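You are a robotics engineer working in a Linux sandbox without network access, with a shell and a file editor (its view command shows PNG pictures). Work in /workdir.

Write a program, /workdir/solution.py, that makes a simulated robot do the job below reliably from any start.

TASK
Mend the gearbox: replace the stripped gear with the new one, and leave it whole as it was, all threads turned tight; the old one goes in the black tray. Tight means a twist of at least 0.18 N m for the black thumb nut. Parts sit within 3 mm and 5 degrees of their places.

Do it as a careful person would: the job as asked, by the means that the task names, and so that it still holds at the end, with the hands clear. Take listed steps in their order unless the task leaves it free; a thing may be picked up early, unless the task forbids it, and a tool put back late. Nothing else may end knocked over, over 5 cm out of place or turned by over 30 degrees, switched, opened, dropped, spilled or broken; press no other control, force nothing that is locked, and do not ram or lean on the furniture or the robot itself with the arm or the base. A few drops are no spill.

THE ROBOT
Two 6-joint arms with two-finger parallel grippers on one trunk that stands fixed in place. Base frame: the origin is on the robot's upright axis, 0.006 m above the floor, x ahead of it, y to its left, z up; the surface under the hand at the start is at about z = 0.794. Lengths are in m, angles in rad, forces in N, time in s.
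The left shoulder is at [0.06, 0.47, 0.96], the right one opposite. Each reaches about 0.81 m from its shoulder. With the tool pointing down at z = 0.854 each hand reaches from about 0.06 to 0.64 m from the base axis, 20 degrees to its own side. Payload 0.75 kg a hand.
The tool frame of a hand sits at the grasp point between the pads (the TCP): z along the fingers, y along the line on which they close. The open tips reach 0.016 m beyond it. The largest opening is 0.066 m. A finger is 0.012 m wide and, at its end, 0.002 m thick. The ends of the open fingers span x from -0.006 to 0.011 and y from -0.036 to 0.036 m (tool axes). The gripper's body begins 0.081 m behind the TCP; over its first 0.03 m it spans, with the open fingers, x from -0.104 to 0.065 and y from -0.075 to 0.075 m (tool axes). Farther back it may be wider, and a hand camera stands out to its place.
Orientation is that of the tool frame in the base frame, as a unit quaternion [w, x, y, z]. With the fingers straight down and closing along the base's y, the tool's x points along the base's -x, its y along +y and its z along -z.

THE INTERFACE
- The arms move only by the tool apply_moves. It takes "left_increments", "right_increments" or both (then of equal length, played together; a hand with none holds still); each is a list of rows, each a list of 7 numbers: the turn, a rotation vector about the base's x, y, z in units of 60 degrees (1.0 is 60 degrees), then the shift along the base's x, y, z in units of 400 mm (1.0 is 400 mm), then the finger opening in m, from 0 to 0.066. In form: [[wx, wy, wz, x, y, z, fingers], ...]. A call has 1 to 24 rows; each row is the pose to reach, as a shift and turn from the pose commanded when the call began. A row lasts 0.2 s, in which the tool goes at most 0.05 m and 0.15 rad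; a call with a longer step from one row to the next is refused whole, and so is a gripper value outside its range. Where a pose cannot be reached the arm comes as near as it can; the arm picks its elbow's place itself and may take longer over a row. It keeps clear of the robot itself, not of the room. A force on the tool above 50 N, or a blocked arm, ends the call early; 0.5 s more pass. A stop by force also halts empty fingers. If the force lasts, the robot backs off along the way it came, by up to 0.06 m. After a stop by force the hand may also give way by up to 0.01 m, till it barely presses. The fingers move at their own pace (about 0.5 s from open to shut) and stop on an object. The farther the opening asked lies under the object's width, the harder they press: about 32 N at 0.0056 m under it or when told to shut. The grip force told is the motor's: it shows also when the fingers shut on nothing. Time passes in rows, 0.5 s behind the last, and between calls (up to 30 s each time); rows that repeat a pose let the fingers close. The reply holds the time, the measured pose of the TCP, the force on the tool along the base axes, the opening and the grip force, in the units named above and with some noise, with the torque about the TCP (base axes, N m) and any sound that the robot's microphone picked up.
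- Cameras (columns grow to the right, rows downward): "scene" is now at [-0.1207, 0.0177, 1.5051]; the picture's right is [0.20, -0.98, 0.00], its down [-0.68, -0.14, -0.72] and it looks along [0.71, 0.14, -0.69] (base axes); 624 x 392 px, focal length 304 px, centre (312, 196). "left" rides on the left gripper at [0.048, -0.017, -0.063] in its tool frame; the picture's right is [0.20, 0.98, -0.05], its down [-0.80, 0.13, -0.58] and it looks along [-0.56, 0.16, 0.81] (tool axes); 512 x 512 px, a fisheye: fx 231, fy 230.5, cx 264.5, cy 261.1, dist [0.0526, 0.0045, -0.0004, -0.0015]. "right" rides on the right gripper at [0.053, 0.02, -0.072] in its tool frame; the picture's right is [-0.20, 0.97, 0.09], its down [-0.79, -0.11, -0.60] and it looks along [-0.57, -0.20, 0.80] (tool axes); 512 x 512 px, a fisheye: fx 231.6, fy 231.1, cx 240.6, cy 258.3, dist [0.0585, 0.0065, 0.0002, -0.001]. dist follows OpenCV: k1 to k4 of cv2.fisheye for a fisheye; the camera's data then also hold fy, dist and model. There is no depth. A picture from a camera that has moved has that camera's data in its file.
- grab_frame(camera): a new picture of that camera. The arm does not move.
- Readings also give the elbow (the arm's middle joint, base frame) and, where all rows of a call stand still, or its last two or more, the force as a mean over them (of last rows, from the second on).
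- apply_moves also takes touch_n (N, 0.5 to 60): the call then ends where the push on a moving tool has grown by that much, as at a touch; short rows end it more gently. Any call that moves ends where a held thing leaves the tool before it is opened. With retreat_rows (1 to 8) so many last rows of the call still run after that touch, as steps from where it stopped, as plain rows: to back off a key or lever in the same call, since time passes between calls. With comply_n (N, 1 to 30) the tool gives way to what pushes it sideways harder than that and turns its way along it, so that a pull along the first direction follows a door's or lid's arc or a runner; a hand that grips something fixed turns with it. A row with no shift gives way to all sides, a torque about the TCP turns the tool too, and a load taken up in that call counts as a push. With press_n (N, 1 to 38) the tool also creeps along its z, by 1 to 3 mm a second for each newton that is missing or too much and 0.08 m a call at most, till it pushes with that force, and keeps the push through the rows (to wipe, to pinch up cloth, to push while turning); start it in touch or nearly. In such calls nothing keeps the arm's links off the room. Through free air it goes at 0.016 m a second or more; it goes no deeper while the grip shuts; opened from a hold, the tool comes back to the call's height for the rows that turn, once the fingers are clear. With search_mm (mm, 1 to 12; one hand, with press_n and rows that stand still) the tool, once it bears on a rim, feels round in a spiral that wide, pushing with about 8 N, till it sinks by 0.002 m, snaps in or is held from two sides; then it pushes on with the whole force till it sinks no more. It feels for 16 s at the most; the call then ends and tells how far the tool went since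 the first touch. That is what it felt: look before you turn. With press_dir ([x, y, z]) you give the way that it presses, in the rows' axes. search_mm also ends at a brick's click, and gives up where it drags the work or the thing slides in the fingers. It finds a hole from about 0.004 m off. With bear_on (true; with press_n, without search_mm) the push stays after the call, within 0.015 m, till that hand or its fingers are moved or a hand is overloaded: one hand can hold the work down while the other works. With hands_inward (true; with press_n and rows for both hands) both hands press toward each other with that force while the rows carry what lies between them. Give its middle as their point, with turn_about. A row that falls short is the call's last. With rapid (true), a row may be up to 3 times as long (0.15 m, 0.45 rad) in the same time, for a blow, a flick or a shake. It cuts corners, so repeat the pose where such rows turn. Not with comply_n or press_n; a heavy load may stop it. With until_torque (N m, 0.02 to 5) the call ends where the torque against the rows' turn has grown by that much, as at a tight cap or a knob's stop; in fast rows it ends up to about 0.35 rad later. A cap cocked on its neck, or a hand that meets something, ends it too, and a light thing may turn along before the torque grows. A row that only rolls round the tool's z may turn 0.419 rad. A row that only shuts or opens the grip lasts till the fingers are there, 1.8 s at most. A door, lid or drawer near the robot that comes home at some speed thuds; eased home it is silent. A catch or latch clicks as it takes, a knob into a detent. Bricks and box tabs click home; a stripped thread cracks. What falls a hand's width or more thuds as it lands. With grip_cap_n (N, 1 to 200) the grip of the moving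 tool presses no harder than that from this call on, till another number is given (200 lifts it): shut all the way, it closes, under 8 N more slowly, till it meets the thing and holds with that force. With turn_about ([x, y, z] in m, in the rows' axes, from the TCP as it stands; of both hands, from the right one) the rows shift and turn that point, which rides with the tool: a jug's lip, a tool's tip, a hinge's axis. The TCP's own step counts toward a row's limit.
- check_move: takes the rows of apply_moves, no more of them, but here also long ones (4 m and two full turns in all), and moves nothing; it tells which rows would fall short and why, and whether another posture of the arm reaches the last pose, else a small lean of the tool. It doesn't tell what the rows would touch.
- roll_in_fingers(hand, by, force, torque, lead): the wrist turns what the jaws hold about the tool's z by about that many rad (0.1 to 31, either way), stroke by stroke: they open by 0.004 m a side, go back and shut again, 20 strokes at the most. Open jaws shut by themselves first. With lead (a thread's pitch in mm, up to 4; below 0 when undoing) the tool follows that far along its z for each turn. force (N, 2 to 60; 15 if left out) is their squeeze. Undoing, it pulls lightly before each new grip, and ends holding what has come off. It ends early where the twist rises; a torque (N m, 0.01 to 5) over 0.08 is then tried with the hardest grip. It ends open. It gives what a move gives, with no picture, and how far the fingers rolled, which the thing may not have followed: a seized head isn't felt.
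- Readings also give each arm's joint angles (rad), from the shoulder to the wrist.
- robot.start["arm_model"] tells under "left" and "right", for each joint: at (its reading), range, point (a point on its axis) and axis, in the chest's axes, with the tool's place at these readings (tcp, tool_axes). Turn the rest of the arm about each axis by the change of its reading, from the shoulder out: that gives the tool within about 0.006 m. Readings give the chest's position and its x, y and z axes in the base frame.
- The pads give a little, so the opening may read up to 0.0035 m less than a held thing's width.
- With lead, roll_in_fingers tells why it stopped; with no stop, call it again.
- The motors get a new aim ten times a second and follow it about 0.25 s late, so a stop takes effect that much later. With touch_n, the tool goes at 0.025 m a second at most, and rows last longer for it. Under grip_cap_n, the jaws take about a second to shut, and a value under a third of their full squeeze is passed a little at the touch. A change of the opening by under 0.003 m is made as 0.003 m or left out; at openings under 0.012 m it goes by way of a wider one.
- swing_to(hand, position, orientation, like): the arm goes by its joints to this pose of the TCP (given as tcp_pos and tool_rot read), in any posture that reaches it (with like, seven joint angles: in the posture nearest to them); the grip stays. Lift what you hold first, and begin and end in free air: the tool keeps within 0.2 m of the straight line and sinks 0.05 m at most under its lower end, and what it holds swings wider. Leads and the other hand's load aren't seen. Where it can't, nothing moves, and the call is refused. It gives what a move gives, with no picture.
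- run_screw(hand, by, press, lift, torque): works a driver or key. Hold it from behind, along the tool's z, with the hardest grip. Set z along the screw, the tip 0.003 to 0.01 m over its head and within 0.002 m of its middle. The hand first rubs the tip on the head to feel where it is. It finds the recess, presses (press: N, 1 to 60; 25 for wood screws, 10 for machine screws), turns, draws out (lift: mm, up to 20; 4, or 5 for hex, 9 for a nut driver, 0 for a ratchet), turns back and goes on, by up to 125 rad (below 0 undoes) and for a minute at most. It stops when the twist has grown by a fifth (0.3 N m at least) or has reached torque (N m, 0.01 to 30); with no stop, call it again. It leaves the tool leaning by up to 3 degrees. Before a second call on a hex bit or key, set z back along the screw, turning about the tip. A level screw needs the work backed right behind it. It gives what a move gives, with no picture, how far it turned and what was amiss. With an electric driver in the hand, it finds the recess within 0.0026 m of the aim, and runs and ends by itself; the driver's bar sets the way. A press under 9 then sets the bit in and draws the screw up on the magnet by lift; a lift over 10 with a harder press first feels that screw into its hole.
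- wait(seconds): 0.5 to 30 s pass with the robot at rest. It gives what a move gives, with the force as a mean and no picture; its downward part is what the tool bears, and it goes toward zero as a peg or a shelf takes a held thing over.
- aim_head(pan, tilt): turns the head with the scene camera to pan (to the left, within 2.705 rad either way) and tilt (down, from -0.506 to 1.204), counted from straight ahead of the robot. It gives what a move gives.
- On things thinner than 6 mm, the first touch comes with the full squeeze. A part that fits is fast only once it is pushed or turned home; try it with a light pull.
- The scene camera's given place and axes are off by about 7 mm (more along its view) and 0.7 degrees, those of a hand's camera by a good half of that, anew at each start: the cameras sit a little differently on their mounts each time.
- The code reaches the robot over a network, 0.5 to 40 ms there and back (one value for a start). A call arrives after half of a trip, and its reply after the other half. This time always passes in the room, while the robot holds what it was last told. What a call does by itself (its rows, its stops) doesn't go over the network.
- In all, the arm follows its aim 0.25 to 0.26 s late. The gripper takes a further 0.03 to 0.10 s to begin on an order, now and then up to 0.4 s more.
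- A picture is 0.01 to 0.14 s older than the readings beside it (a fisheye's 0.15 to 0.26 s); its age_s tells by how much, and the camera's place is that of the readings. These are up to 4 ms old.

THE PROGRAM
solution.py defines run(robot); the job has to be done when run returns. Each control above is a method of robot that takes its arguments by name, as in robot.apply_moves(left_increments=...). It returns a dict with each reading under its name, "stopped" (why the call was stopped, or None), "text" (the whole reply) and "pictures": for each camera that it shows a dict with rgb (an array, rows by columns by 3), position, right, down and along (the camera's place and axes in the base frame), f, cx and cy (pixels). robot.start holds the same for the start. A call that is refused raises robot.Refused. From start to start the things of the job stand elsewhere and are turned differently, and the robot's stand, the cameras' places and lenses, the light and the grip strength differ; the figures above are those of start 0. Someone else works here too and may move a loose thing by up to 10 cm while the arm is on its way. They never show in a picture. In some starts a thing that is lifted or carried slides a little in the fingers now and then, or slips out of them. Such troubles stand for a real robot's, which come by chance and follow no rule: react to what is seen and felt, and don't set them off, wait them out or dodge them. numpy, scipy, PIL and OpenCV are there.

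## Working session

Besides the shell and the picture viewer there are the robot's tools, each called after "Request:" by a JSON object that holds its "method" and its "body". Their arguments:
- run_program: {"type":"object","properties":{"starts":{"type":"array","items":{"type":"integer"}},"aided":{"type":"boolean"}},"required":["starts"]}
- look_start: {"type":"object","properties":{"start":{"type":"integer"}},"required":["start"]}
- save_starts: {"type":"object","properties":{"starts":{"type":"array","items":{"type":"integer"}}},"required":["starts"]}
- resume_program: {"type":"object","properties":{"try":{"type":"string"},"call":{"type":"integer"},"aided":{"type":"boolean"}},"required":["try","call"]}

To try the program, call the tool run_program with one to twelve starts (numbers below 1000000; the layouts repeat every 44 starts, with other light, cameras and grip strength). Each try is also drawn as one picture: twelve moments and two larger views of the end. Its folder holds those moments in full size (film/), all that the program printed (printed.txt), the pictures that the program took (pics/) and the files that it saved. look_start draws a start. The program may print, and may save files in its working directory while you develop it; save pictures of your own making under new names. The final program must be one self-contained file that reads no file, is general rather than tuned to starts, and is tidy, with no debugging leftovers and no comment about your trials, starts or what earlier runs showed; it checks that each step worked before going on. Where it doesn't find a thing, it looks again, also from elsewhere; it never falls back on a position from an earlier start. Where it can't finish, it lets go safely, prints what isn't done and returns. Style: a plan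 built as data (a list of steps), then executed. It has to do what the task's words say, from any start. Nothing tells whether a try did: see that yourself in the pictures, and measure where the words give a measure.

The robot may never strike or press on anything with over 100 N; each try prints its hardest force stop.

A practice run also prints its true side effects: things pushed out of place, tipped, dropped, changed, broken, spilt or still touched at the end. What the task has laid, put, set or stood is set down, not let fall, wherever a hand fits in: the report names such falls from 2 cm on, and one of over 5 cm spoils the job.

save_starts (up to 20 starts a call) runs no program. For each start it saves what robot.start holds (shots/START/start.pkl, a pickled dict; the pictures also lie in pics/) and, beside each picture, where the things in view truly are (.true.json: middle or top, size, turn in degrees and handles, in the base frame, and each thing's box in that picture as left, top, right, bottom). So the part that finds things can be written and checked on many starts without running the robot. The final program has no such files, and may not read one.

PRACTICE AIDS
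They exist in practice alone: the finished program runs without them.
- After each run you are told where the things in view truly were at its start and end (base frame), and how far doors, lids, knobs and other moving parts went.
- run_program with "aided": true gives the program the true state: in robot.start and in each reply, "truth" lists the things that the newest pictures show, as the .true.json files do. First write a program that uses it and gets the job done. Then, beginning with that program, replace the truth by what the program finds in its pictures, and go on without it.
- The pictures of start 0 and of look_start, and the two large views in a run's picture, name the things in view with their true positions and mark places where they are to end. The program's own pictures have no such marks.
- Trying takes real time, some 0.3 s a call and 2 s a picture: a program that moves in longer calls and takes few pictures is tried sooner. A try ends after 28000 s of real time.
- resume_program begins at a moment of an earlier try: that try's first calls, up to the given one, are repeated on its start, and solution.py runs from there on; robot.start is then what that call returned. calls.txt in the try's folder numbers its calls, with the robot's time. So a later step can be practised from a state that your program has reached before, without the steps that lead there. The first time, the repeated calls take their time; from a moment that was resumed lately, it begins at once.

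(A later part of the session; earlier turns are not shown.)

```bash
cd /workdir && sed -n 1080,1560p /tmp/final.py
```

```text
    def over_box(self, points):
        """Whether any of these points is over the gearbox or close beside it."""
        return np.min(self.room(points * [1, 1, 0] + UP * self.table, self.parts + self.trays)) < 0.01

    def ripple(self, arm, shot, ys):
        """How clearly a hand picture shows teeth along lines on top of the lying rod, these mm from its middle."""
        x = np.arange(-43, -13, 0.4)
        points = np.stack(np.broadcast_arrays(x, np.c_[ys], 10), -1) * MM * self.size
        eye = inv(arm.pose_at(shot.angles) @ arm.mount)
        colours = shot.view.sample(shot.view.project(apply(eye @ self.rod.local, points)))
        light = np.log(colours[..., :2] + 12.0).mean(2)
        waves = np.exp(2j * np.pi * x / np.c_[np.linspace(2.2, 2.7, 8)]) * np.hanning(len(x))
        return 4 * abs(waves @ (light - ndimage.gaussian_filter1d(light, 5)).T).max(0) / len(x)


class Bench:
    """A map of the bench from an overview: where its bare top is, and where something may stand."""

    CELL, HALF = 4 * MM, 0.6
    BULKY, TALL = 0.06, 0.27  # the half width from which a thing may be tall, and how tall

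    def __init__(self, view, world):
        camera = view.pose
        self.eye = camera[:3, 3]
        self.points, rgb, seen = top_view(view, camera, world.box[:3, 3], self.HALF, self.CELL)
        things = [(BODY, world.box)] + [(part.solids, world.pose(part)) for part in world.parts + world.trays
                                        if part.local is not None]
        things = [(solids, scaled(inv(camera) @ pose, world.size)) for solids, pose in things]
        known = hidden(things, apply(inv(camera), self.points.reshape(-1, 3))).reshape(seen.shape)
        known = ndimage.binary_dilation(known, iterations=3)
        r, g, b = np.moveaxis(np.log(cv2.medianBlur(rgb, 3) + 12.0), -1, 0)
        tone = np.dstack([1.5 * (r - g), g - b, 0.3 * g])
        tone -= np.median(tone[ndimage.binary_dilation(known, iterations=6) & ~known], 0)
        even = norm(ndimage.morphological_gradient(cv2.GaussianBlur(tone, (0, 0), 0.8), (3, 3, 1))) < 0.05
        glare = seen & ~known & even & (tone[..., 2] > 0.02)
        bare = ndimage.binary_opening(seen & ~known & (norm(tone) < 0.18), iterations=2)
        bare |= ndimage.binary_propagation(bare & glare, mask=ndimage.binary_opening(glare, iterations=2))
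        mat = tone[..., 0] < min(0.55 * np.percentile(tone[seen, 0], 8), -0.4)
        mat = seen & ~known & ndimage.binary_closing(mat, iterations=2)
        bare |= known & (ndimage.distance_transform_edt(~bare) < ndimage.distance_transform_edt(~mat))
        bare = ndimage.binary_opening(ndimage.binary_closing(bare, iterations=2), iterations=3)
        regions = ndimage.label(bare)[0]
        bare = regions == np.bincount(regions[known & bare], minlength=2)[1:].argmax() + 1
        clutter = ndimage.binary_opening(~(bare | mat | known), iterations=3)
        bare = ndimage.binary_fill_holes(bare) & ~clutter
        bare &= np.roll(bare, 4, 0)  # the front face looks like the top
        self.from_clutter, self.from_edge = self.depth(~clutter), self.depth(bare)
        self.from_bulk = self.depth(self.from_clutter > -self.BULKY) - self.BULKY

    def shift(self, by):
        self.eye, self.points = self.eye + by, self.points + by

    def depth(self, mask):
        return (ndimage.distance_transform_edt(mask) - ndimage.distance_transform_edt(~mask)) * self.CELL

    def lookup(self, grid, points):
        cells = np.clip(np.rint((points - self.points[0, 0]) / self.CELL).astype(int), 0, len(grid) - 1)
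        return grid[cells[..., 0], cells[..., 1]]

    def inside(self, points):
        """How far points lie within the bare top."""
        return self.lookup(self.from_edge, points)

    def room(self, points, high=False):
        """How far points are from unknown things: those leave the top hidden both below and behind."""
        rays, grid = points - self.eye, self.from_bulk if high else self.from_clutter
        behind = self.eye + rays * (self.points[0, 0, 2] - self.eye[2]) / rays[..., 2:]
        above = points[..., 2] - self.points[0, 0, 2] - self.TALL
        return np.max([self.lookup(grid, points), self.lookup(grid, behind), above], 0)


# ---------------------------------------------------------------- choosing grips and places

TIP = 16 * MM  # from the TCP to the fingertips
AJAR = 14 * MM  # how much wider than a part the jaws open
AWKWARD, HOPELESS = 10.0, 75.0  # the cost of a pose at one of its limits, and of one far beyond
REACH = (0.54, 0.595)  # from shoulder to wrist: with ease, and at most
LEANS = (0, -0.1, 0.1, -0.2, 0.2, -0.3, 0.3, -0.4, 0.4, -0.5, 0.5)
STOOPS = (0, -0.2, 0.2, -0.5, 0.5, -0.7, 0.7)  # leans for a toppled part
ALL_ROUND = np.arange(24) * np.pi / 12
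LENGTHWISE = np.add.outer([0, np.pi], [0, -0.25, 0.25, -0.5, 0.5]).ravel()

# Poses that a part might take, what it may touch there, and whether it lies among the gearbox's pieces.
Stands = namedtuple("Stands", "poses costs ignore cramped", defaults=[False])
Choice = namedtuple("Choice", "cost arm grip source target")


def ramp(value, easy, limit):
    """A cost that grows from nothing at easy to AWKWARD at limit."""
    return AWKWARD * np.maximum((value - easy) / (limit - easy), 0) ** 3


def turned(pose, yaws):
    return np.array([pose @ level((0, 0, 0), yaw) for yaw in yaws])


def spread_out(poses, points):
    """The points in each of the poses."""
    return points @ poses[:, :3, :3].transpose(0, 2, 1) + poses[:, None, :3, 3]


def way_up(tool):
    """The steepest way up that runs along the pads."""
    return unit(UP - tool[:3, 1] * tool[2, 1])


def hand_points(arm, opening):
    """Points that bound the hand, in tool axes: fingers, body and camera."""
    sections = [(-4, 11, 2, 16), (-10, 15, 12, -7), (-17, 21, 22, -29), (-30, 40, 26, -50)]
    points = [(x, side * (opening / MM / 2 + y), z) for *xs, y, z in sections for x in xs for side in (1, -1)]
    points += [(x, y, -81) for x in (-104, -20, 65) for y in np.linspace(-75, 75, 5)]
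    points += [arm.mount[:3, 3] / MM + (x, y, 8) for x in (-15, 20) for y in (-20, 20)]
    return np.array(points) * MM


def elbow_places(arm, wrists):
    """Places of the elbow for places of the wrist, both counted from the shoulder."""
    rise = unit(UP - unit(wrists) * unit(wrists)[:, 2:])
    return wrists / 2 + rise * np.sqrt(np.maximum(arm.link_length ** 2 - norm(wrists / 2) ** 2, 0))[:, None]


class Planner:
    """Chooses the arm, the grip and the place for a part."""

    def __init__(self, world, bench):
        self.world, self.bench = world, bench

    def best(self, arm, stands, grip=np.eye(4), opening=WIDE):
        """The cost and pose of the stand that the arm serves best with this grip."""
        tools = stands.poses @ grip
        wrists = tools[:, :3, 3] - arm.hand_length * tools[:, :3, 2] - arm.shoulder
        elbows = elbow_places(arm, wrists)
        hinges = np.cross(unit(wrists - elbows), tools[:, :3, 2])
        rolls = np.arccos((unit(hinges) * tools[:, :3, 1]).sum(1).clip(-1, 1))
        costs = stands.costs + ramp(norm(wrists + 0.02 * UP), *REACH) + ramp(rolls, 2.3, 2.85) + 0.05 * rolls
        costs += ramp((hinges * unit(np.cross(UP, wrists))).sum(1), 0.4, 0.1)  # a straight wrist would flip
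        costs += ramp(elbows[:, 2], 0.1, 0.065)  # the shoulder leans no farther
        few = np.argsort(costs)[:300]
        points = spread_out(tools[few], hand_points(arm, opening))
        forearms = arm.shoulder + np.linspace(elbows[few], wrists[few], 6, axis=1)[:, 1:]
        costs = costs[few] + ramp(self.world.room(points, stands.ignore).min(1), 0.025, 0.002)
        costs += ramp(points[:, 16:, 2].min(1) - self.world.table, 0.02, 0.004)
        costs += ramp(self.bench.room(points).min(1), 0.04, -0.004)
        costs += ramp(self.bench.room(forearms, high=True).min(1).clip(0.038), 0.08, 0.03)
        if stands.cramped:
            costs += ramp(self.world.nooks(points).min(1), 0.012, -0.002)
        return costs.min(), stands.poses[few[costs.argmin()]]

    def opening(self, part):
        return min(part.width * self.world.size + AJAR, WIDE)

    def grip(self, part, turn=0.0, lean=0.0):
        """The tool's pose in a part's axes. A nut lies on the wrist's axis, the rest in the middle of the pads."""
        world, size, leaning = self.world, self.world.size, frame(rot((0, lean, 0)))
        pad = np.array([0 if part in world.nuts else 2.5 * MM, 0, TIP])
        if part.upset and part.round:
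            height = apply(part.local, part.waist * size)[2] - part.lowest(part.local, size)
            above = pointing_down(UP * max(9 * MM - height, 0), turn) @ leaning @ frame(None, UP * 5 * MM - pad)
            return frame(rot((0, -part.upset, 0)), part.waist * size) @ above
        spot = part.waist if part.upset else part.grip
        if part is world.rod and part.holder is world:  # the fingers keep clear of the posts and the cover
            short = (part.seat - part.local)[0, 3] + 0.012 * (world.cover.holder is world)
            spot = spot + (np.clip(short, 0, 0.016), 0, 0)
        return pointing_down(spot * size + UP * abs(lean) * 4 * MM, turn) @ leaning @ frame(None, -pad)

    def choose(self, part, targets):
        """The best way to take a part from where it is to one of the targets."""
        sources, best, toppled = self.present(part), None, part.upset and part.round
        steepest = 2 if toppled else 0.42 if self.world in (*sources.ignore, *targets.ignore) else 0.7
        for lean in STOOPS if toppled else LEANS[:1] if part in self.world.nuts else LEANS:
            for arm in self.world.arms:
                for turn in (0,) if part.round and not toppled else (0, np.pi):
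                    grip = self.grip(part, turn, lean)
                    cost, source = self.best(arm, sources, grip, self.opening(part))
                    cost += ramp(abs(lean), -0.2, steepest)
                    cost += 0.5 * turn * (part is self.world.rod)  # the fingers would hide its long end
                    if best is None or cost < best.cost:
                        more, target = self.best(arm, targets, grip, self.opening(part))
                        if best is None or cost + more < best.cost:
                            best = Choice(cost + more, arm, grip, source, target)
        return best

    def righting(self, part):
        """The best way to take up a toppled part and to let go of it nearer upright."""
        stands, ways = self.aside(part), []
        outward = stands.poses[:, :3, 3] - self.world.nearest(part.local[:3, 3]).shoulder
        spans = np.min([norm((stands.poses[:, :3, 3] - arm.shoulder)[:, :2]) for arm in self.world.arms], 0)
        costs = stands.costs + ramp(spans, 0.5, 0.58)  # it has to be taken up again
        costs += 3 * np.cos(bearing(outward) - bearing(stands.poses[:, :3, 0])) ** 2 * part.round
        for by in (1.4, 1.2, 0.9, 0.5) if part.round else (0.92,):
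            tilt = max(part.upset - by, 0) * part.round
            tipped = part.resting(rot((0, tilt, 0) if part.round else (-np.sign(part.upset) * by, 0, 0)), self.world.size)
            choice = self.choose(part, Stands(stands.poses @ tipped, costs, stands.ignore))
            ways.append((choice.cost + 30 * max(tilt, 0.3), choice))
        return min(ways, key=lambda way: way[0])[1]

    def present(self, part):
        """A part where it is."""
        world, pose = self.world, self.world.pose(part)
        if part.holder is world:
            return self.seat(part, frame(world.box[:3, :3], pose[:3, 3]) if part.round else pose)
        around = [tray for tray in world.trays if outside(apply(inv(tray.local), pose[:3, 3]), tray.half) < 0]
        cramped = bool(world.over_box(apply(pose, rim(part.half))))
        poses = turned(pose, ALL_ROUND if part.round and tilt_of(pose) < 0.31 else [0])
        return Stands(poses, 0.0, (part, *around, *[world] * cramped), cramped)

    def seat(self, part, pose=None):
        """A part in the gearbox. The jaws close across it, clear of the other shafts."""
        yaws = ALL_ROUND if part in self.world.nuts else LENGTHWISE if part.round else np.zeros(1)
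        costs = 0.0 if part in self.world.nuts else 4 * np.sin(yaws) ** 2
        return Stands(turned(self.world.seat(part) if pose is None else pose, yaws), costs, (part, self.world))

    def tray(self, part):
        """A part on the floor of the black tray."""
        places = np.array([(x, y, 4) for x in (-10, 0, 10) for y in (-10, 0, 10)]) * MM
        poses = np.concatenate([turned(self.world.bin.local @ level(place), ALL_ROUND) for place in places])
        return Stands(poses, np.repeat(100 * norm(places[:, :2]), len(ALL_ROUND)), (part, self.world.bin))

    def aside(self, part, attitude=None, taker=None):
        """A part on the bare table near the gearbox; if need be tipped, or where another arm can take it."""
        world, steps = self.world, np.arange(-0.32, 0.33, 0.0125)
        places = world.box[:3, 3] + [(x, y, 0) for x in steps for y in steps]
        places = places[np.minimum(self.bench.inside(places), world.room(places, (part,))) > part.half.min()]
        if not len(places):
            raise Failure(f"there is no room on the table for the {part.name}")
        poses = np.tile(turned(np.eye(4), ALL_ROUND), (len(places), 1, 1))
        poses[:, :3, 3] = places = np.repeat(places, len(ALL_ROUND), 0)
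        points = spread_out(poses, rim(part.half * world.size))
        costs = ramp(self.bench.inside(points).min(1), 0.035, -0.004) + 8 * norm(places - world.box[:3, 3])
        costs += ramp(world.room(points, (part,)).min(1), 0.045, 0.008)
        if taker:
            costs += 60 * np.maximum(norm((places - taker.shoulder)[:, :2]) - 0.52, 0)
        return Stands(poses @ part.resting(attitude, world.size), costs - costs.min(), (part,))

    def stretch(self, poses):
        """The cost of reaching both nuts, with the gearbox in each of these poses."""
        world = self.world
        nuts = spread_out(poses, np.array([nut.seat[:3, 3] for nut in world.nuts]) * world.size)
        spans = [norm(nuts + UP * (0.04 + arm.hand_length) - arm.shoulder) for arm in world.arms]
        return ramp(np.min(spans, 0), *REACH).sum(1)

    def slid(self, home, working):
        """The gearbox slid back home or, while working, to a place near it where the arms reach its nuts."""
        world, steps = self.world, np.arange(-10, 11) * 0.01
        origin = level((*home[:2, 3], world.table), yaw_of(home))
        moves = np.array([(x, y, 0, 0, 0, yaw) for x in steps for y in steps for yaw in np.linspace(-0.3, 0.3, 5)])
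        poses = np.array([moved(origin, move) for move in moves])
        points = spread_out(poses, rim(np.array([0.096, 0.042]) * world.size) + [0.006, 0, 0])
        costs = 40 * norm((poses - world.box)[:, :2, 3]) + 4 * abs(moves[:, 5])
        costs += ramp(world.room(points, (world,)).min(1), 0.02, 0)
        if working:
            costs += self.stretch(poses) + ramp(self.bench.inside(points).min(1), 0.02, -0.015)
        else:
            costs += ramp(norm(moves[:, :2]), 0.012, 0.03) + ramp(abs(moves[:, 5]), 0, 0.3)
        return Stands(poses, costs - costs.min(), (world,))

    def book(self):
        """Keeps a place on the table for each part that is laid aside, the most demanding first."""
        world = self.world
        for part in (world.cover, *world.nuts, world.rod, world.green):
            if part.holder is not world:
                continue
            choice = self.choose(part, self.aside(part))
            part.booked = choice.target

    def close_up(self, arm, place, part):
        """The cost and tool pose for a view of a part with the camera over a place and the fingertips level with it."""
        options = [(turn, lean) for turn in (0, np.pi) for lean in LEANS[:7]]
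        tools = [place @ pointing_down((0, 0, 0), turn) @ frame(rot((0, lean, 0)), (-0.05, -arm.mount[1, 3], 0))
                 @ frame(None, -TIP * UP) for turn, lean in options]
        return self.best(arm, Stands(np.array(tools), 30 * np.array(options)[:, 1] ** 2, (part,)))

    def viewpoint(self, arm, target, distance, turn=0.0, lean=0.0):
        """The cost and tool pose of a view of target from above, with the wrist near this turn and lean."""
        eye, out = arm.mount[:3, 3], unit((target - arm.shoulder) * [1, 1, 0])
        aside = np.cross(out, UP)
        options = [(far, twist, tip) for far in (0, 0.03, 0.06) for twist in wrap(ALL_ROUND)
                   for tip in np.arange(-0.4, 0.8, 0.1)]
        tools = []
        for far, twist, tip in options:
            tool = frame(rot(aside * tip) @ rot(UP * (bearing(out) + twist)) @ DOWN)
            tools.append(shifted(tool, target - apply(tool, eye + (distance + far) * unit([0.025, 0, TIP] - eye))))
        tools, (far, twist, tip) = np.array(tools), np.transpose(options)
        costs = 20 * far + (twist - turn) ** 2 + 15 * (tip - lean) ** 2
        costs += ramp(tools[:, 2, 3] - min(self.world.table + 0.11, target[2] + distance - 0.095), 0.015, 0)
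        return self.best(arm, Stands(tools, costs, ()))


# ---------------------------------------------------------------- getting about and looking

CROSSING = 0.115  # the TCP's height over the table at which hand and load clear the gearbox
LYING = np.array([5 * MM, 5 * MM, 1.5 * MM, 0.005, 0.005, 0.08])  # how far a part may be off: on the table,
SLIM = LYING * [1, 1, 0.1, 0.1, 0.1, 1]  # there too, if its outline tells little about its distance,
HELD = np.array([2 * MM, 0.3 * MM, 2 * MM, 0.012, 0.04, 0.012])  # in the fingers,
GRIPPED = HELD * [1, 1, 0.02, 0.1, 0.02, 1]  # there too, if it is slim: before it is lifted,
PIVOTING = HELD * [0.02, 1, 0.02, 0.1, 1, 1]  # and after
TOOTHED = (0.025, 0.025, 0.011)  # the ripple that teeth make in a picture: on either edge, and on top
WIDER = (16, 10, 6, 3, 2)  # pixels within which the edges of a part that has shifted are sought


class Scout:
    """Moves the hands about and finds things with the cameras."""

    def __init__(self, robot):
        self.robot, self.world = robot, World(robot)
        self.planner = self.home = None
        self.tracked = False  # whether the last picture showed the gearbox where it should be

    def raised(self, pose):
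        return shifted(pose, UP * max(self.world.table + CROSSING - pose[2, 3], 0))

    def rise(self, arm):
        if arm.pose[2, 3] < self.world.table + CROSSING - 5 * MM:
            arm.go(self.raised(arm.pose), pace=0.02)

    def withdraw(self, busy=None):
        """Brings the arms to rest, save a busy one."""
        for arm in self.world.arms:
            if arm is not busy:
                self.rise(arm)
                arm.rest()

    def travel(self, arm, goal):
        """Goes up, across and down to goal, with the other arm at rest; the hand turns where it has room."""
        self.withdraw(arm)
        way = (self.world.box[:3, 3] - arm.shoulder) * [1, 1, 0]
        middle = arm.shoulder + way * min(0.85, 0.5 / norm(way))

        def carried(pose, place):
            turn = bearing(place - arm.shoulder) - bearing(pose[:3, 3] - arm.shoulder)
            straighten = unit(np.cross(UP, pose[:3, 2])) * max(tilt_of(pose) - 0.5, 0)
            return frame(rot(UP * turn) @ rot(straighten) @ pose[:3, :3], (*place[:2], pose[2, 3]))

        end = self.raised(goal)
        arm.unfold(shifted(carried(end, middle), 0.04 * UP))
        self.rise(arm)
        arm.play[:] = 0
        start = arm.pose
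        places = np.array([(start[:3, 3] + end[:3, 3]) / 2, start[:3, 3], end[:3, 3], (*middle[:2], end[2, 3])])
        sweep = 0.13 * np.column_stack([np.cos(ALL_ROUND), np.sin(ALL_ROUND), 0 * ALL_ROUND]) + 0.08 * UP
        place = places[np.minimum(self.planner.bench.room(places[:, None] + sweep).min(1), 0.02).argmax()]
        arm.go(carried(start, place), carried(end, place), end)
        if end[2, 3] > goal[2, 3] + MM:
            arm.go(goal, pace=0.02)

    def overview(self, pan):
        self.withdraw()
        self.robot.aim_head(pan=pan, tilt=0.95)
        return View(self.robot.grab_frame(camera="scene")["pictures"]["scene"])

    def view(self, target, distance, turn=0.0, lean=0.0, arm=None):
        """A hand picture of target, by default from the arm that gets there best; and that arm."""
        arms = [arm] if arm else self.world.arms
        views = {arm: self.planner.viewpoint(arm, target, distance, turn, lean) for arm in arms}
        arm = min(views, key=lambda arm: views[arm][0] + 2 * arm.resting)
        self.travel(arm, views[arm][1])
        return arm, arm.snap()

    def look(self, arm):
        shot = arm.snap()
        self.tracked = self.world.track(arm, shot)
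        return shot

    def refine(self, arm, shot, part, spread):
        """Takes a part's pose from a picture that shows it about where it is expected; gives how well it does."""
        world, spread = self.world, np.r_[spread[:5], 1e-4 if part.round else spread[5]]
        share, pose = 0.0, None
        for wider, reaches, doubt, gain in ((spread, CLOSE, 1, 0), (spread, NEAR, 0.95, 0.04), (spread, WIDER, 0.97, 0.03),
                                            (3 * spread + np.repeat([MM, 0], 3), WIDER, 0.75, 0.12)):
            if share < doubt:
                other = world.locate(arm, [shot], part, [world.pose(part)], wider, reaches)
                if other[0] > share + gain:
                    share, pose = other
        if share > GOOD:
            world.assign(part, part.holder, pose)
        return share

    def on_seat(self, arm, shot, part):
        """How well a picture shows a part anywhere along its shaft, stud or guide, and its pose there."""
        if part is self.world.rod:
            guesses = [self.world.seat(part) @ level((x * MM, 0, 0)) for x in (0, -7, 7, -14)]
        else:
            guesses = [shifted(self.world.seat(part), UP * z) for z in np.arange(0, part.free + MM, 3.5 * MM)]
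        return self.world.locate(arm, [shot], part, guesses, part.doubt, enough=1.1)

    def spot(self, arm, shot, part, least=SURE):
        """Seeks a lying part in a picture, round where it is thought to be; False if it is not there."""
        world = self.world
        guesses = world.guesses(arm, shot, part, np.r_[part.local[:2, 3], world.table + 2 * MM])
        if part in (world.cover, world.rod):
            guesses = [pose for guess in guesses for pose in turned(guess, (0, np.pi))]
        share, pose = world.locate(arm, [shot], part, guesses, LYING * [1, 1, 3, 1, 1, 1],
                                   WIDER if part in world.trays else (8, 5, 3, 2))
        found = share > least and abs(pose[2, 3] - world.table) < 0.015
        if found:
            world.assign(part, None, shifted(pose, UP * (world.table - pose[2, 3]) * (part in world.trays)))
        return found

    def glimpse(self, arm, shot, part):
        """Finds a lying part in a picture, where it is expected or else nearby; False if it is not there."""
        last = part.local
        share = self.refine(arm, shot, part, SLIM if part is self.world.rod else LYING)
        flat = last[2, 2] > 0.99 and last[2, 3] < self.world.table + 0.01
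        seen = share > 0.85 or flat and self.spot(arm, shot, part, max(SURE, share + 0.1)) or share > GOOD
        if part.round:
            part.local = frame(last[:3, :3], part.local[:3, 3])
        elif part in self.world.trays:
            part.local = level((*part.local[:2, 3], self.world.table), yaw_of(part.local))
        return seen

    def haunts(self, part, arm=None):
        """Where to look for a part, and from which side: where it was, where overviews suggest, then all over."""
        world, last = self.world, self.world.pose(part)

        def within_reach(poses):
            return (pose for pose in poses if any(self.planner.viewpoint(one, pose[:3, 3], 0.19)[0] < AWKWARD
                                                  for one in ([arm] if arm else world.arms)))

        for turn in (0, 2.1, -2.1):
            yield last, turn
        for pan in (0, -0.5, 0.5):
            for guess in within_reach(world.suggest(self.overview(pan), part)[:3]):
                yield guess, 4 * pan
        places = [level((x, y, world.table)) for x in (0.33, 0.52) for y in np.linspace(-0.6, 0.6, 7)]
        for place in within_reach(sorted([world.box, *places], key=lambda pose: norm((pose - last)[:2, 3]))):
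            yield place, 0

    def seek_box(self, arm=None):
        """Finds the gearbox; gives the arm and the picture that showed it."""
        world = self.world
        for pose, turn in self.haunts(world.case, arm):
            world.state[[0, 1, 3]] = *pose[:2, 3], yaw_of(pose)
            seeker, shot = self.view(pose[:3, 3] + 0.04 * UP, 0.21, turn, 0.15, arm)
            if seeker.bracket is seeker.told:
                seeker.calibrate([seeker.first, shot])
            if world.track(seeker, shot, search=True):
                return seeker, shot
        raise Failure("the gearbox is nowhere to be seen")

    def seek_tray(self, tray, arm=None):
        """Finds a tray; gives the arm and the picture that showed it. Given an arm, it keeps to that one."""
        for pose, turn in self.haunts(tray, arm):
            tray.local = level((*pose[:2, 3], self.world.table), yaw_of(pose))
            seeker, shot = self.view(tray.local[:3, 3], 0.19, turn, arm=arm)
            if self.spot(seeker, shot, tray):
                return seeker, shot
            if arm and turn < 0:
                raise Mishap(f"the {tray.name} is not where it was")
        raise Failure(f"the {tray.name} is nowhere to be seen")

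    def inspect(self, part, guesses):
        """Looks from three sides at what seems to be a part; gives its pose, or None if it is something else."""
        arm, shots = None, []
        for turn, lean in ((-1.6, 0), (0, 0.5), (1.6, 0)):
            arm, shot = self.view(apply(guesses[0], part.waist), 0.15, turn, lean, arm)
            shots.append(shot)
        share, pose = self.world.locate(arm, shots, part, guesses, TUMBLED, (12, 8, 5, 3, 2), 1.1)
        return pose if share > SURE and self.world.vacant(part, pose) else None

    def seek(self, part):
        """Finds a loose part, however it lies."""
        world, refuted = self.world, []
        for place, turn in self.haunts(part):
            part.lay(level((*place[:2, 3], world.table)))
            arm, shot = self.view(part.local[:3, 3], 0.19, turn)
            for guesses in world.rummage(arm, shot, part, place[:3, 3])[:3]:
                if all(norm((guesses[0] - other)[:3, 3]) > 0.01 for other in refuted[-3:]):
                    pose = self.inspect(part, guesses)
                    if pose is not None:
                        return part.lay(pose)
                    refuted.append(guesses[0])
        raise Failure(f"the {part.name} is nowhere to be seen")

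    def rolled(self, rod):
        """How far the lying rod has rolled, told by its teeth: on either side, on top, or else underneath."""
        world, signs = self.world, []
        for side in (1, -1):
            beside = rod.local @ level((-0.028, 0.02 * side, 0.017))
            views = {arm: self.planner.close_up(arm, beside, rod) for arm in world.arms}
            arm = min(views, key=lambda arm: views[arm][0] + 2 * arm.resting)
```

```bash
cd /workdir && sed -n 1560,1900p /tmp/final.py
```

```text
            arm = min(views, key=lambda arm: views[arm][0] + 2 * arm.resting)
            self.travel(arm, shifted(views[arm][1], 0.02 * UP))
            arm.reach(views[arm][1], 5 * MM, 3 * MM)
            shot = arm.snap()
            self.refine(arm, shot, rod, SLIM)
            lines = world.ripple(arm, shot, np.arange(-8, 9))
            signs.append(np.array([lines[-5:].max(), lines[:5].max(), lines[6:11].mean()]) / TOOTHED)
        return (0, np.pi, np.pi / 2, -np.pi / 2)[np.argmax([*np.max(signs, 0), 1])]

    def calibrate(self, arm):
        """Learns an arm's errors from pictures of the gearbox from several sides."""
        world, shots = self.world, [arm.first, self.seek_box(arm)[1]]
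        for distance, turn, lean in ((0.17, -1.7, 0.1), (0.17, 1.7, 0.1), (0.16, 0, 0.5), (0.14, 0, 0)):
            shots.append(self.view(world.box[:3, 3] + 0.04 * UP, distance, turn, lean, arm)[1])
            if len(shots) < 5:
                arm.calibrate(shots)
            self.tracked = world.track(arm, shots[-1])

    def survey(self):
        """Maps the bench, calibrates both arms and finds the gearbox, the trays and the new gear."""
        world = self.world
        for pan in (0, -0.4, 0.4):
            view = self.overview(pan)
            for part in (world.case, *world.trays):
                guesses = world.suggest(view, part)
                if not guesses:
                    break
                if part is world.case:
                    world.state[[0, 1, 3]] = *guesses[0][:2, 3], yaw_of(guesses[0])
                else:
                    part.local = guesses[0]
            else:
                break
        else:
            raise Failure(f"the {part.name} is nowhere to be seen")
        self.planner, rough = Planner(world, Bench(view, world)), world.box[:3, 3]
        for arm in sorted(world.arms, key=lambda arm: norm(arm.shoulder - rough)):
            self.calibrate(arm)
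        if norm(world.box[:3, 3] - rough) < 0.05:
            self.planner.bench.shift(world.box[:3, 3] - rough)
        self.home = world.box
        for tray in sorted(world.trays, key=lambda tray: norm(tray.local[:3, 3] - arm.shoulder)):
            sight = self.seek_tray(tray)
            if tray is world.spares:
                world.new.local = shifted(tray.local, 4 * MM * UP)
                if not self.spot(*sight, world.new):
                    self.seek(world.new)


# ---------------------------------------------------------------- the work

STROKE = 2.9  # the wrist rolls this far to either side
TIGHT = 0.18  # N m
FRICTION, LOOSE, FIRM = 0.03, 0.125, 0.36  # twists as read: of the wrist alone, at most of a loose nut, and ample
SEATED = 1.8 * MM  # how far above its seat a held part may seem to be
EMPTY = 2.5 * MM  # jaws that shut farther hold nothing


class Job(Scout):
    """The skills that the plan's steps use."""

    weight = 3.0  # the push on a nut: enough to keep the gearbox from turning along, too little to slide down it

    def raised_by(self, part):
        """How far a part is above its seat, where it is gripped."""
        return apply(self.world.pose(part) - self.world.seat(part), part.grip * [1, 1, 0])[2]

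    def check_grip(self, arm, part):
        if abs(arm.opening + 1.2 * MM - part.width * self.world.size) > 3 * MM:
            raise Mishap(f"the fingers do not hold the {part.name}")

    def check_hold(self, arm, part, play=PLAY, slim=PIVOTING):
        """Sees how a part sits in the fingers."""
        self.check_grip(arm, part)
        local = part.local
        side = np.sign(local[1, 1])
        part.local = frame(rot(np.cross(local[:3, 1], (0, side, 0))) @ local[:3, :3], local[:3, 3] * [1, 0, 1])
        shot = arm.snap()
        if self.refine(arm, shot, part, slim if part is self.world.rod else HELD) < FAIR:
            raise Mishap(f"the {part.name} has shifted in the fingers")
        self.tracked = self.world.track(arm, shot, play)

    # ------------------------------------------------------------ taking and putting

    def sight(self, arm, part):
        """Sees just where a part lies or sits."""
        shot, last = self.look(arm), part.local
        if part.holder is self.world:
            seen = self.tracked and self.refine(arm, shot, part, part.slack or THREADED) > FAIR
        else:
            seen = self.glimpse(arm, shot, part)
        change = gap(part.local, last)
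        if not seen or norm(change[:3]) > 0.02 or abs(change[5]) > 0.6:
            raise Mishap(f"the {part.name} is not where it was")

    def grasp(self, part, choice):
        """Brings the fingers down round a part, looking as they go, and shuts them."""
        world, arm = self.world, choice.arm
        world.assign(part, part.holder, choice.source)
        top = (part.half[1] + 5 * MM if part.upset else part.height - part.grip[2]) * world.size
        length = 0 if part.round else 0.03

        def goal(height):
            tool = world.pose(part) @ choice.grip
            return shifted(tool, way_up(tool) * height)

        arm.jaws = self.planner.opening(part)
        self.travel(arm, goal(top + 0.03))
        self.sight(arm, part)
        thin = part is world.cover and part.holder is None and apply(part.local, part.grip)[2] < world.table + 3 * MM
        for _ in range(2):
            for _ in range(3):
                arm.reach(goal(top + 5 * MM), 1.5 * MM, 3 * MM, length=length)
                self.sight(arm, part)
                if norm(gap(goal(top), arm.pose)[:2]) < 4 * MM:
                    break
            if thin or arm.reach(goal(0), MM, length=length) or gap(goal(0), arm.pose)[2] > -3 * MM:
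                break
            arm.jaws = min(arm.jaws + 8 * MM, WIDE)  # a finger has come down on it
        if thin:
            arm.trim(goal(top), 0.7 * MM, length=length)
            arm.land(goal(-4 * MM)[2, 3])
        arm.grip(0, pressing=thin)

    def pick(self, part, choice):
        """Grips a part and lifts it clear."""
        world, arm = self.world, choice.arm
        seated = part.holder is world
        if choice.cost > HOPELESS:
            raise Failure(f"no hand gets safely at the {part.name}")
        self.grasp(part, choice)
        world.assign(part, arm)
        world.loosen(SLIDE * seated)
        self.check_hold(arm, part, STRAIN, GRIPPED)
        tips = [[(x, side * arm.opening / 2, TIP) for x in (-MM, 8.7 * MM)] for side in (1, -1)]
        bite = part.height * world.size - apply(inv(part.local), tips)[..., 2].min(1).max()
        if bite < 1.5 * MM and not part.upset:
            raise Mishap(f"the fingers have too little of the {part.name}")
        low = arm.pose
        arm.go(shifted(low, UP * (part.free * world.size * seated + 8 * MM)), pace=0.004)
        world.loosen(SLIDE * seated)
        self.check_hold(arm, part)
        if seated and not self.tracked:
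            arm.go(low, pace=0.004)
            raise Mishap(f"the gearbox moved with the {part.name}")

    def release(self, arm, part, holder):
        """Lets go of a part that has landed and draws the hand up."""
        self.world.assign(part, holder)
        arm.grip(self.planner.opening(part))
        arm.go(shifted(arm.pose, way_up(arm.pose) * (part.height - part.grip[2] + 12 * MM)), pace=0.008)

    def lower(self, arm, part, target, clearance=2 * MM):
        """Lowers a held part to the table at target and lets go of it there."""
        goal = target @ inv(part.local)
        self.travel(arm, shifted(goal, 0.03 * UP))
        arm.go(shifted(goal, clearance * UP), pace=0.008)
        if not arm.land(goal[2, 3] - 0.015):
            raise Mishap(f"nothing bears the {part.name}")
        self.release(arm, part, None)
        part.local, part.booked = level((*part.local[:2, 3], target[2, 3]), yaw_of(part.local)), None

    def stand(self, arm, part, stands):
        """The best of the stands for a part as the arm holds it."""
        return self.planner.best(arm, stands, inv(part.local), self.planner.opening(part))[1]

    def set_down(self, arm, part, stands):
        """Puts a held part down on one of the stands."""
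        self.lower(arm, part, self.stand(arm, part, stands), 4 * MM)
        self.sight(arm, part)

    def insert(self, arm, part, target, depth):
        """Lowers a held part onto its shaft, studs or guide, till it is at most depth above target."""
        world = self.world
        target = inv(world.box) @ target
        mouth, length = part.free * world.size, 0 if part.round else 0.7 * part.half[0]
        firmness = 1.0 if part in (world.rod, *world.nuts) else 1.5

        def goal(height):
            return shifted(world.box @ target, UP * height) @ inv(part.local)

        def see(play):
            self.check_hold(arm, part, play)
            if not self.tracked:
                raise Mishap("the gearbox is not where it was")

        see(PLAY)
        for depth in depth + np.arange(3) * 0.6 * MM:
            arm.reach(goal(mouth + 5 * MM), 1.5 * MM, 2.5 * MM, point=part.local[:3, 3], length=length)
            see(PLAY)
            arm.trim(goal(0.55 * mouth if part is world.rod else mouth), 0.6 * MM, part.local[:3, 3], length)
            for width in (0, 0.014, 0.02, 0.026):
                if width:
                    arm.wiggle(width, 1.5 * width * (not part.round))
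                if not arm.land(goal(min(mouth, self.raised_by(part)) - 3 * MM)[2, 3], firmness):
                    if self.raised_by(part) > 8 * MM:
                        arm.go(goal(4 * MM), pace=0.004)
                    arm.land(goal(-4 * MM)[2, 3], firmness)
                if self.raised_by(part) < depth and (width or part is not world.rod):  # its guide has low walls
                    break
            world.loosen()
            see(STRAIN)
            if self.raised_by(part) < depth and norm(gap(goal(0), arm.pose)[:2]) < 2.5 * MM:
                return
            arm.go(shifted(arm.pose, UP * (mouth + 5 * MM - self.raised_by(part))), pace=0.004)
        raise Mishap(f"the {part.name} does not go into its seat")

    def fetch(self, part, place):
        """Takes up a part with an arm that reaches its place; by way of the table if none reaches both."""
        planner = self.planner
        for _ in range(4):
            stands = place(part)
            choice = planner.choose(part, stands)
            relay = None
            if choice.cost > AWKWARD:
                stands = planner.aside(part, taker=self.world.nearest(stands.poses[0, :3, 3]))
                relay = planner.choose(part, stands)
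            if relay is None or relay.cost > choice.cost - 4 or norm((relay.target - relay.source)[:3, 3]) < 0.03:
                self.pick(part, choice)
                return choice.arm
            self.pick(part, relay)
            self.set_down(relay.arm, part, stands)
        raise Failure(f"no arm can take the {part.name} to its place")

    def take_out(self, part):
        """Lifts a part out of the gearbox and lays it aside."""
        if part.holder is self.world:
            stands = self.planner.aside(part)
            choice = self.planner.choose(part, stands)
            self.pick(part, choice)
            self.set_down(choice.arm, part, stands)

    def discard(self, part):
        """Sets a part down in the black tray."""
        tray = self.world.bin
        arm = self.fetch(part, self.planner.tray)
        self.travel(arm, self.raised(self.stand(arm, part, self.planner.tray(part)) @ inv(part.local)))
        if not self.glimpse(arm, arm.snap(), tray):
            self.seek_tray(tray, arm)
        self.set_down(arm, part, self.planner.tray(part))
        if outside(apply(inv(tray.local), part.local[:3, 3]), tray.half) > -0.018:
            raise Mishap(f"the {part.name} is not in the {tray.name}")

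    def check_seat(self, arm, part, height=2 * MM):
        """Sees that a part that was let go of sits in its seat, at most this far above it."""
        world, part.local = self.world, part.seat.copy()
        world.loosen()
        if self.refine(arm, self.look(arm), part, part.doubt) < GOOD:
            raise Mishap(f"the {part.name} is not to be seen in its seat")
        miss = gap(part.local, part.seat)
        miss[0] *= 0.25 if part is world.rod else 1  # it can still be slid along
        if not self.tracked or norm(miss[:3]) > 2.5 * MM or miss[2] > height or norm(miss[3:]) > 0.07:
            raise Mishap(f"the {part.name} does not sit well")

    def put_in(self, part):
        """Puts a part into its seat in the gearbox."""
        if part is self.world.cover and self.world.rod.holder is not self.world:
            self.align(self.world.rod)
        arm = self.fetch(part, self.planner.seat)
        if part is self.world.rod and arm.opening > part.width * self.world.size - 0.55 * MM:
            raise Mishap(f"the {part.name} lies on its side")  # it is higher than wide
        target = self.stand(arm, part, self.planner.seat(part))
        self.travel(arm, shifted(target, UP * (part.free + 0.025)) @ inv(part.local))
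        self.insert(arm, part, target, SEATED)
        self.release(arm, part, self.world)
        self.check_seat(arm, part)

    def align(self, rod):
        """Slides the rod along its guide, by its outer end, till it is in its place."""
        world = self.world
        if rod.holder is not world:
            if world.cover.holder is world:
                raise Mishap(f"the {rod.name} is not in its guide")
            self.put_in(rod)
        arm = self.view(apply(world.seat(rod), (0.02, 0, 0)), 0.13)[0]

        def short():
            return world.box[:3, 0] * (rod.seat - rod.local)[0, 3] * world.size

        for _ in range(5):
            self.sight(arm, rod)
            if norm(short()) < 1.6 * MM:
                return
            choice = self.planner.choose(rod, self.planner.present(rod))
            arm = choice.arm
            self.grasp(rod, choice)
            self.check_grip(arm, rod)
            goal = shifted(arm.pose, short())
            world.assign(rod, arm)
            arm.reach(goal, 0.8 * MM, 3 * MM)
            if self.raised_by(rod) > 2.5 * MM and world.cover.holder is not world:
                self.insert(arm, rod, world.seat(rod), SEATED)
            self.release(arm, rod, world)
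            self.check_seat(arm, rod)
        raise Mishap(f"the {rod.name} does not slide to its place")

    # ------------------------------------------------------------ the gearbox as a whole

    def drag(self, stands):
        """Grips the gearbox by its cover and slides it over the table to one of the stands."""
        world, case = self.world, self.world.case
        _, arm, grip, _, target = self.planner.choose(case, stands)
        arm.jaws = WIDE
        self.travel(arm, shifted(world.box @ grip, 0.04 * UP))
        for height in (0.014, 0):
            self.look(arm)
            if not self.tracked:
                raise Mishap("the gearbox is not where it was")
            arm.reach(shifted(world.box @ grip, height * UP), 1.2 * MM, 2 * MM, length=0.03)
        arm.grip(0)
        self.check_grip(arm, case)
        grip, sag = inv(world.box) @ arm.pose, arm.sag
        for _ in range(30):
            miss = gap(target @ grip, arm.pose)
            left = max(norm(miss[:2]) / 0.009, abs(miss[5]) / 0.06)
            if left < 0.5 or abs(arm.sag - sag).max() > 0.3:
                break
            miss[[0, 1, 5]] /= max(left, 1)
            arm.go(moved(arm.pose, miss), pace=0.004)
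            arm.relax()
        arm.ease(sag)
        arm.grip(WIDE)
        pose = arm.pose @ inv(grip)
        world.state[[0, 1, 3]] = *pose[:2, 3], yaw_of(pose)
        self.seek_box(arm)

    def draw_near(self):
        """Slides the gearbox if the arms would be at full stretch over its nuts, or if it has turned far."""
        planner = self.planner
        for _ in range(2):
            stands, now = planner.slid(self.home, True), planner.stretch(self.world.box[None])[0]
            askew = abs(gap(self.home, self.world.box)[5]) > 0.42
            if not askew and now < 4 + planner.stretch(stands.poses[[stands.costs.argmin()]])[0]:
                break
            self.drag(stands)

    def slide_home(self):
        """Slides the gearbox back to where it stood."""
        for _ in range(3):
            miss = gap(self.home, self.world.box)
            if norm(miss[:2]) < 0.03 and abs(miss[5]) < 0.3:
```

```bash
cd /workdir && sed -n 1900,2220p /tmp/final.py
```

```text
            if norm(miss[:2]) < 0.03 and abs(miss[5]) < 0.3:
                return
            self.drag(self.planner.slid(self.home, False))
        raise Failure("the gearbox does not slide back")

    # ------------------------------------------------------------ nuts

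    def watch(self, arm, nut, threaded=True):
        """How far a gripped nut stands above its seat, by a new picture."""
        world = self.world
        self.check_grip(arm, nut)
        world.loosen(pivot=world.seat(nut)[:3, 3])
        shot = arm.snap()
        if not world.track(arm, shot, STRAIN):
            raise Mishap(f"the gearbox moved with the {nut.name}")
        share, pose = self.on_seat(arm, shot, nut) if threaded else (0, None)
        if share > FAIR:
            world.assign(nut, arm, level(pose[:3, 3], yaw_of(arm.pose) + np.pi))
        elif self.refine(arm, shot, nut, HELD) < FAIR:
            raise Mishap(f"the {nut.name} has shifted in the fingers")
        return self.raised_by(nut)

    def swung(self, arm, nut):
        """Whether the gearbox has turned along with a nut. If so, the hand bears down harder from now on."""
        before = self.world.box
        self.watch(arm, nut)
        swung = abs(gap(self.world.box, before)[5]) > 0.05
        self.weight = min(self.weight + 1.5 * swung, 7)
        return swung

    def leeway(self, arm, nut):
        """How far the fingertips are above the cover."""
        return (arm.pose - self.world.seat(nut))[2, 3] - TIP - min(self.raised_by(nut), 0)

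    def seize(self, arm, nut, roll, force, strained):
        """Grips a nut on its stud afresh, with the wrist rolled to this angle; after a strain it looks first."""
        world = self.world
        height, lift = np.clip(self.raised_by(nut), 0, nut.free * world.size + MM), self.planner.grip(nut)[:3, 3]
        world.assign(nut, world, shifted(world.seat(nut), UP * height))
        arm.grip(self.planner.opening(nut) + 4 * MM)
        arm.go(shifted(arm.pose, 0.015 * UP), arm.upright(world.pose(nut)[:3, 3] + lift + 0.016 * UP), pace=0.008)
        arm.roll(roll)
        if strained:
            world.loosen()
            self.sight(arm, nut)
        place = world.pose(nut)[:3, 3]
        if not arm.reach(arm.upright(place + lift), MM):
            raise Mishap(f"the fingers do not get round the {nut.name}")
        arm.grip(0, force)
        world.assign(nut, arm, level(place, yaw_of(arm.pose) + np.pi))
        self.check_grip(arm, nut)

    def straddle(self, nut):
        """Brings open fingers down on both sides of a nut on its stud; gives the arm."""
        world, grip = self.world, self.planner.grip(nut)
        arm = self.world.nearest(world.seat(nut)[:3, 3])
        arm.jaws = self.planner.opening(nut)
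        world.assign(nut, world, self.planner.best(arm, self.planner.present(nut), grip, arm.jaws)[1])
        self.travel(arm, shifted(world.pose(nut) @ grip, 0.03 * UP))
        self.sight(arm, nut)
        arm.go(shifted(world.pose(nut) @ grip, 2 * MM * UP), pace=0.012)
        return arm

    def crack(self, arm, nut):
        """Begins to undo a gripped nut in small steps; True if it then turns freely."""
        arm.push(max(self.weight - 3, 1))
        for _ in range(4):
            arm.roll(arm.aim[5] + 0.17 * arm.undoing)
            twist = arm.twist
            if self.swung(arm, nut):
                break
            if min(twist, arm.twist) > -LOOSE:
                arm.push(0)
                return True
        return False

    def tug(self, arm, nut):
        """Pulls lightly on a gripped nut; True if it comes off its stud."""
        low = self.raised_by(nut)
        for least in (1 * MM, 2 * MM, 3 * MM):
            arm.push(-1.5)
            height = self.watch(arm, nut, False)
            if height > min(low + 4 * MM, nut.free * self.world.size + 2.5 * MM):
                return True
            if height < low + least:
                break
        arm.push(1)
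        return False

    def unscrew(self, nut):
        """Turns a nut off its stud and lays it aside."""
        world = self.world
        if nut.holder is not world:
            return
        self.draw_near()
        self.planner.book()
        arm = self.straddle(nut)
        loose = False
        for stroke in range(18):
            self.seize(arm, nut, -STROKE * arm.undoing, 15 if loose else SQUEEZE, stroke and not loose)
            loose = loose or self.crack(arm, nut)
            if not loose:
                continue
            arm.roll(STROKE * arm.undoing)
            if (self.watch(arm, nut) > 3.5 * MM or stroke > 6) and self.tug(arm, nut):
                break
        else:
            raise Mishap(f"the {nut.name} does not come off")
        arm.grip(0)
        arm.go(shifted(arm.pose, 0.01 * UP), pace=0.005)
        self.check_hold(arm, nut)
        self.set_down(arm, nut, self.planner.aside(nut))

    def start_thread(self, nut):
        """Sets a nut on its stud and gives it a first turn; gives the arm."""
        world = self.world
        arm = self.fetch(nut, self.planner.seat)
        self.travel(arm, shifted(self.stand(arm, nut, self.planner.seat(nut)), 0.03 * UP) @ inv(nut.local))
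        arm.roll(STROKE * arm.undoing)
        self.insert(arm, nut, level(world.seat(nut)[:3, 3], yaw_of(world.pose(nut))), nut.free * world.size + SEATED)
        if self.leeway(arm, nut) > 3 * MM:
            arm.push(0.5)
            arm.roll(-STROKE * arm.undoing)
        self.watch(arm, nut)
        return arm

    def wind(self, arm):
        """Turns a gripped nut on in steps; True if it resists before the wrist's range is used up."""
        arm.push(1)
        while arm.aim[5] * arm.undoing > 0.7 - ROLL_MOST:
            arm.roll(arm.aim[5] - 0.2 * arm.undoing)
            if arm.twist > LOOSE:
                return True
        return False

    def tighten(self, arm, nut):
        """Bears down on a gripped nut and twists it till it is firm or the gearbox gives; gives the twist it stood."""
        self.watch(arm, nut)
        arm.push(self.weight)
        twists, stood = [], TIGHT
        for step in range(1, 13):
            arm.roll(arm.aim[5] - (0.05 if arm.twist < FIRM else 0.02) * arm.undoing)
            twists.append(arm.twist)
            most = np.convolve(twists, np.ones(3) / 3).max()
            if most > FIRM or step % 3 == 0:
                swung = self.swung(arm, nut)
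                if self.leeway(arm, nut) < 1.3 * MM:  # the fingertips would rub on the cover
                    self.weight = max(self.weight - 1, 1)
                    break
                stood = most
                if swung or most > FIRM or most < LOOSE and step > 3:
                    break
        arm.roll(arm.angles[5])
        arm.push(1)
        return stood - FRICTION

    def screw_on(self, nut):
        """Screws a nut onto its stud till it has stood more than a tight twist in at least two grips."""
        world = self.world
        self.draw_near()
        fresh = nut.holder is not world
        arm = self.start_thread(nut) if fresh else self.straddle(nut)
        proof = twist = 0.0
        for stroke in range(18):
            briskly = fresh and stroke < 3 and self.raised_by(nut) > 2 * MM
            self.seize(arm, nut, STROKE * arm.undoing, 18 if briskly else SQUEEZE, twist > 0)
            if briskly:
                arm.push(1)
                arm.roll(-STROKE * arm.undoing)
            elif twist > LOOSE or self.wind(arm):
                twist = self.tighten(arm, nut)
            if self.watch(arm, nut) < SEATED:
                proof += np.clip((twist - TIGHT) / 0.04, 0, 1)
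            if proof > 1.5:
                break
        self.release(arm, nut, world)
        if self.raised_by(nut) > 4 * MM:
            self.unscrew(nut)
            raise Mishap(f"the thread of the {nut.name} has not taken")
        self.check_seat(arm, nut, 1.3 * MM)
        if proof <= 1.5:
            raise Mishap(f"the {nut.name} does not get tight")

    # ------------------------------------------------------------ after a mishap

    def let_go(self):
        """Frees the hands. A part that is still held stays where it has a support, or is laid aside."""
        world = self.world
        for arm in world.arms:
            arm.take(self.robot.wait(seconds=0.5))
            for part in [part for part in world.parts if part.holder is arm]:
                pose = world.pose(part)
                reach = part.free * world.size + (MM if part in world.nuts else -2 * MM)
                borne = norm((pose - world.seat(part))[:2, 3]) < 6 * MM and self.raised_by(part) < reach
                if arm.opening < EMPTY:
                    world.assign(part, world if borne else None)
                elif borne or part.lowest(pose, world.size) < world.table + 8 * MM:
                    self.release(arm, part, world if borne else None)
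                else:
                    stands = self.planner.aside(part, DOWN @ part.local[:3, :3] if part.upset else None)
                    self.lower(arm, part, self.stand(arm, part, stands), 0.02)
            if not arm.jaws and arm.opening > EMPTY:
                arm.grip(min(arm.opening + AJAR, WIDE))
            self.rise(arm)
            arm.jaws = WIDE

    def set_right(self, part, choice):
        """Lets go of a toppled part so far turned that it falls towards upright.

        The rod is let go of while its edge is drawn over the table, so that it trips over that edge.
        """
        world, arm = self.world, choice.arm
        goal = choice.target @ choice.grip
        goal[2, 3] += world.table + 3 * MM - part.lowest(goal @ part.local, world.size)
        run_up = 0.02 * unit(goal[:3, 2] * [1, 1, 0]) * (part is world.rod)
        self.travel(arm, shifted(goal, run_up + 0.02 * UP))
        arm.reach(shifted(goal, run_up), 5 * MM, 1.5 * MM)
        if part is world.rod:
            arm.land(goal[2, 3] - 6 * MM)
            world.assign(part, None)
            arm.jaws, end = self.planner.opening(part), shifted(arm.pose, -2 * run_up)
            arm.go(end, shifted(end, 0.025 * way_up(end)), pace=0.014, shut_rows=1)
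        else:
            self.release(arm, part, None)

    def retrieve(self, part):
        """Finds a part that has gone astray, and leaves it upright and clear of the gearbox."""
        world, planner = self.world, self.planner
        for _ in range(8):
            self.seek(part)
            stray = planner.present(part).cramped or tilt_of(part.local) > 0.1
            if part is world.rod and not stray:
                part.upset = self.rolled(part)
            if not part.upset and not stray:
                return
            choice = planner.righting(part) if part.upset else planner.choose(part, planner.aside(part))
            self.pick(part, choice)
            if part.upset:
                self.set_right(part, choice)
            else:
                self.set_down(choice.arm, part, planner.aside(part))
        raise Failure(f"the {part.name} does not stand upright")

    def recover(self, parts):
        """Frees the hands and finds the gearbox and these parts again, and the rod, which lies loose in it."""
        world = self.world
        touched = any(world.room(apply(arm.pose, (0, 0, TIP)), world.parts + world.trays) < 0.01 for arm in world.arms)
        self.let_go()
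        if self.home is None:
            return
        last = world.box
        arm, shot = self.seek_box()
        if not touched and norm((world.box - last)[:2, 3]) > 0.02:
            self.home = moved(self.home, gap(world.box, last))  # someone else has moved it
        exposed = world.rod.holder is world and world.cover.holder is not world and world.rod not in parts
        for part in parts + [world.rod] * exposed:
            share, pose = self.on_seat(arm, shot, part)
            if share > (GOOD if part.holder is world else SURE):
                world.assign(part, world, pose)
                part.upset = 0.0
            elif part is not world.rod or world.cover.holder is not world:
                world.assign(part, None)
                self.retrieve(part)
                arm, shot = self.seek_box()

# ---------------------------------------------------------------- the plan

Step = namedtuple("Step", "words skill part", defaults=[None])

PLAN = [
    Step("look over the bench", Job.survey),
    Step("unscrew", Job.unscrew, "first nut"),
    Step("unscrew", Job.unscrew, "second nut"),
    Step("take off", Job.take_out, "cover"),
    Step("take out", Job.take_out, "rod"),
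    Step("take out", Job.take_out, "green gear"),
    Step("discard", Job.discard, "stripped gear"),
    Step("put in", Job.put_in, "new gear"),
    Step("put back", Job.put_in, "green gear"),
    Step("put back", Job.put_in, "rod"),
    Step("align", Job.align, "rod"),
    Step("put back", Job.put_in, "cover"),
    Step("screw on", Job.screw_on, "first nut"),
    Step("screw on", Job.screw_on, "second nut"),
    Step("leave the gearbox where it stood", Job.slide_home),
    Step("align", Job.align, "rod"),
    Step("take the hands away", Job.withdraw),
]
ATTEMPTS = 8


def describe(step):
    return f"{step.words} the {step.part}" if step.part else step.words


def perform(job, step):
    """Does one step; after a mishap it looks at things anew and tries again."""
    parts = [part for part in job.world.parts if part.name == step.part]
    for attempt in range(ATTEMPTS):
        try:
            if attempt:
                job.recover(parts)
            return step.skill(job, *parts)
        except (Mishap, job.robot.Refused) as mishap:
            print(f"{describe(step)}: {mishap}")
    raise Failure(f"it went wrong {ATTEMPTS} times")


def run(robot):
    job = Job(robot)
    for index, step in enumerate(PLAN):
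        try:
            perform(job, step)
        except Failure as failure:
            print(f"Stopped, because {failure}. Not done: {'; '.join(map(describe, PLAN[index:]))}.")
            with suppress(Failure, Mishap, robot.Refused):
                job.let_go()
                job.withdraw()
            return
    print("The gearbox is mended.")
```

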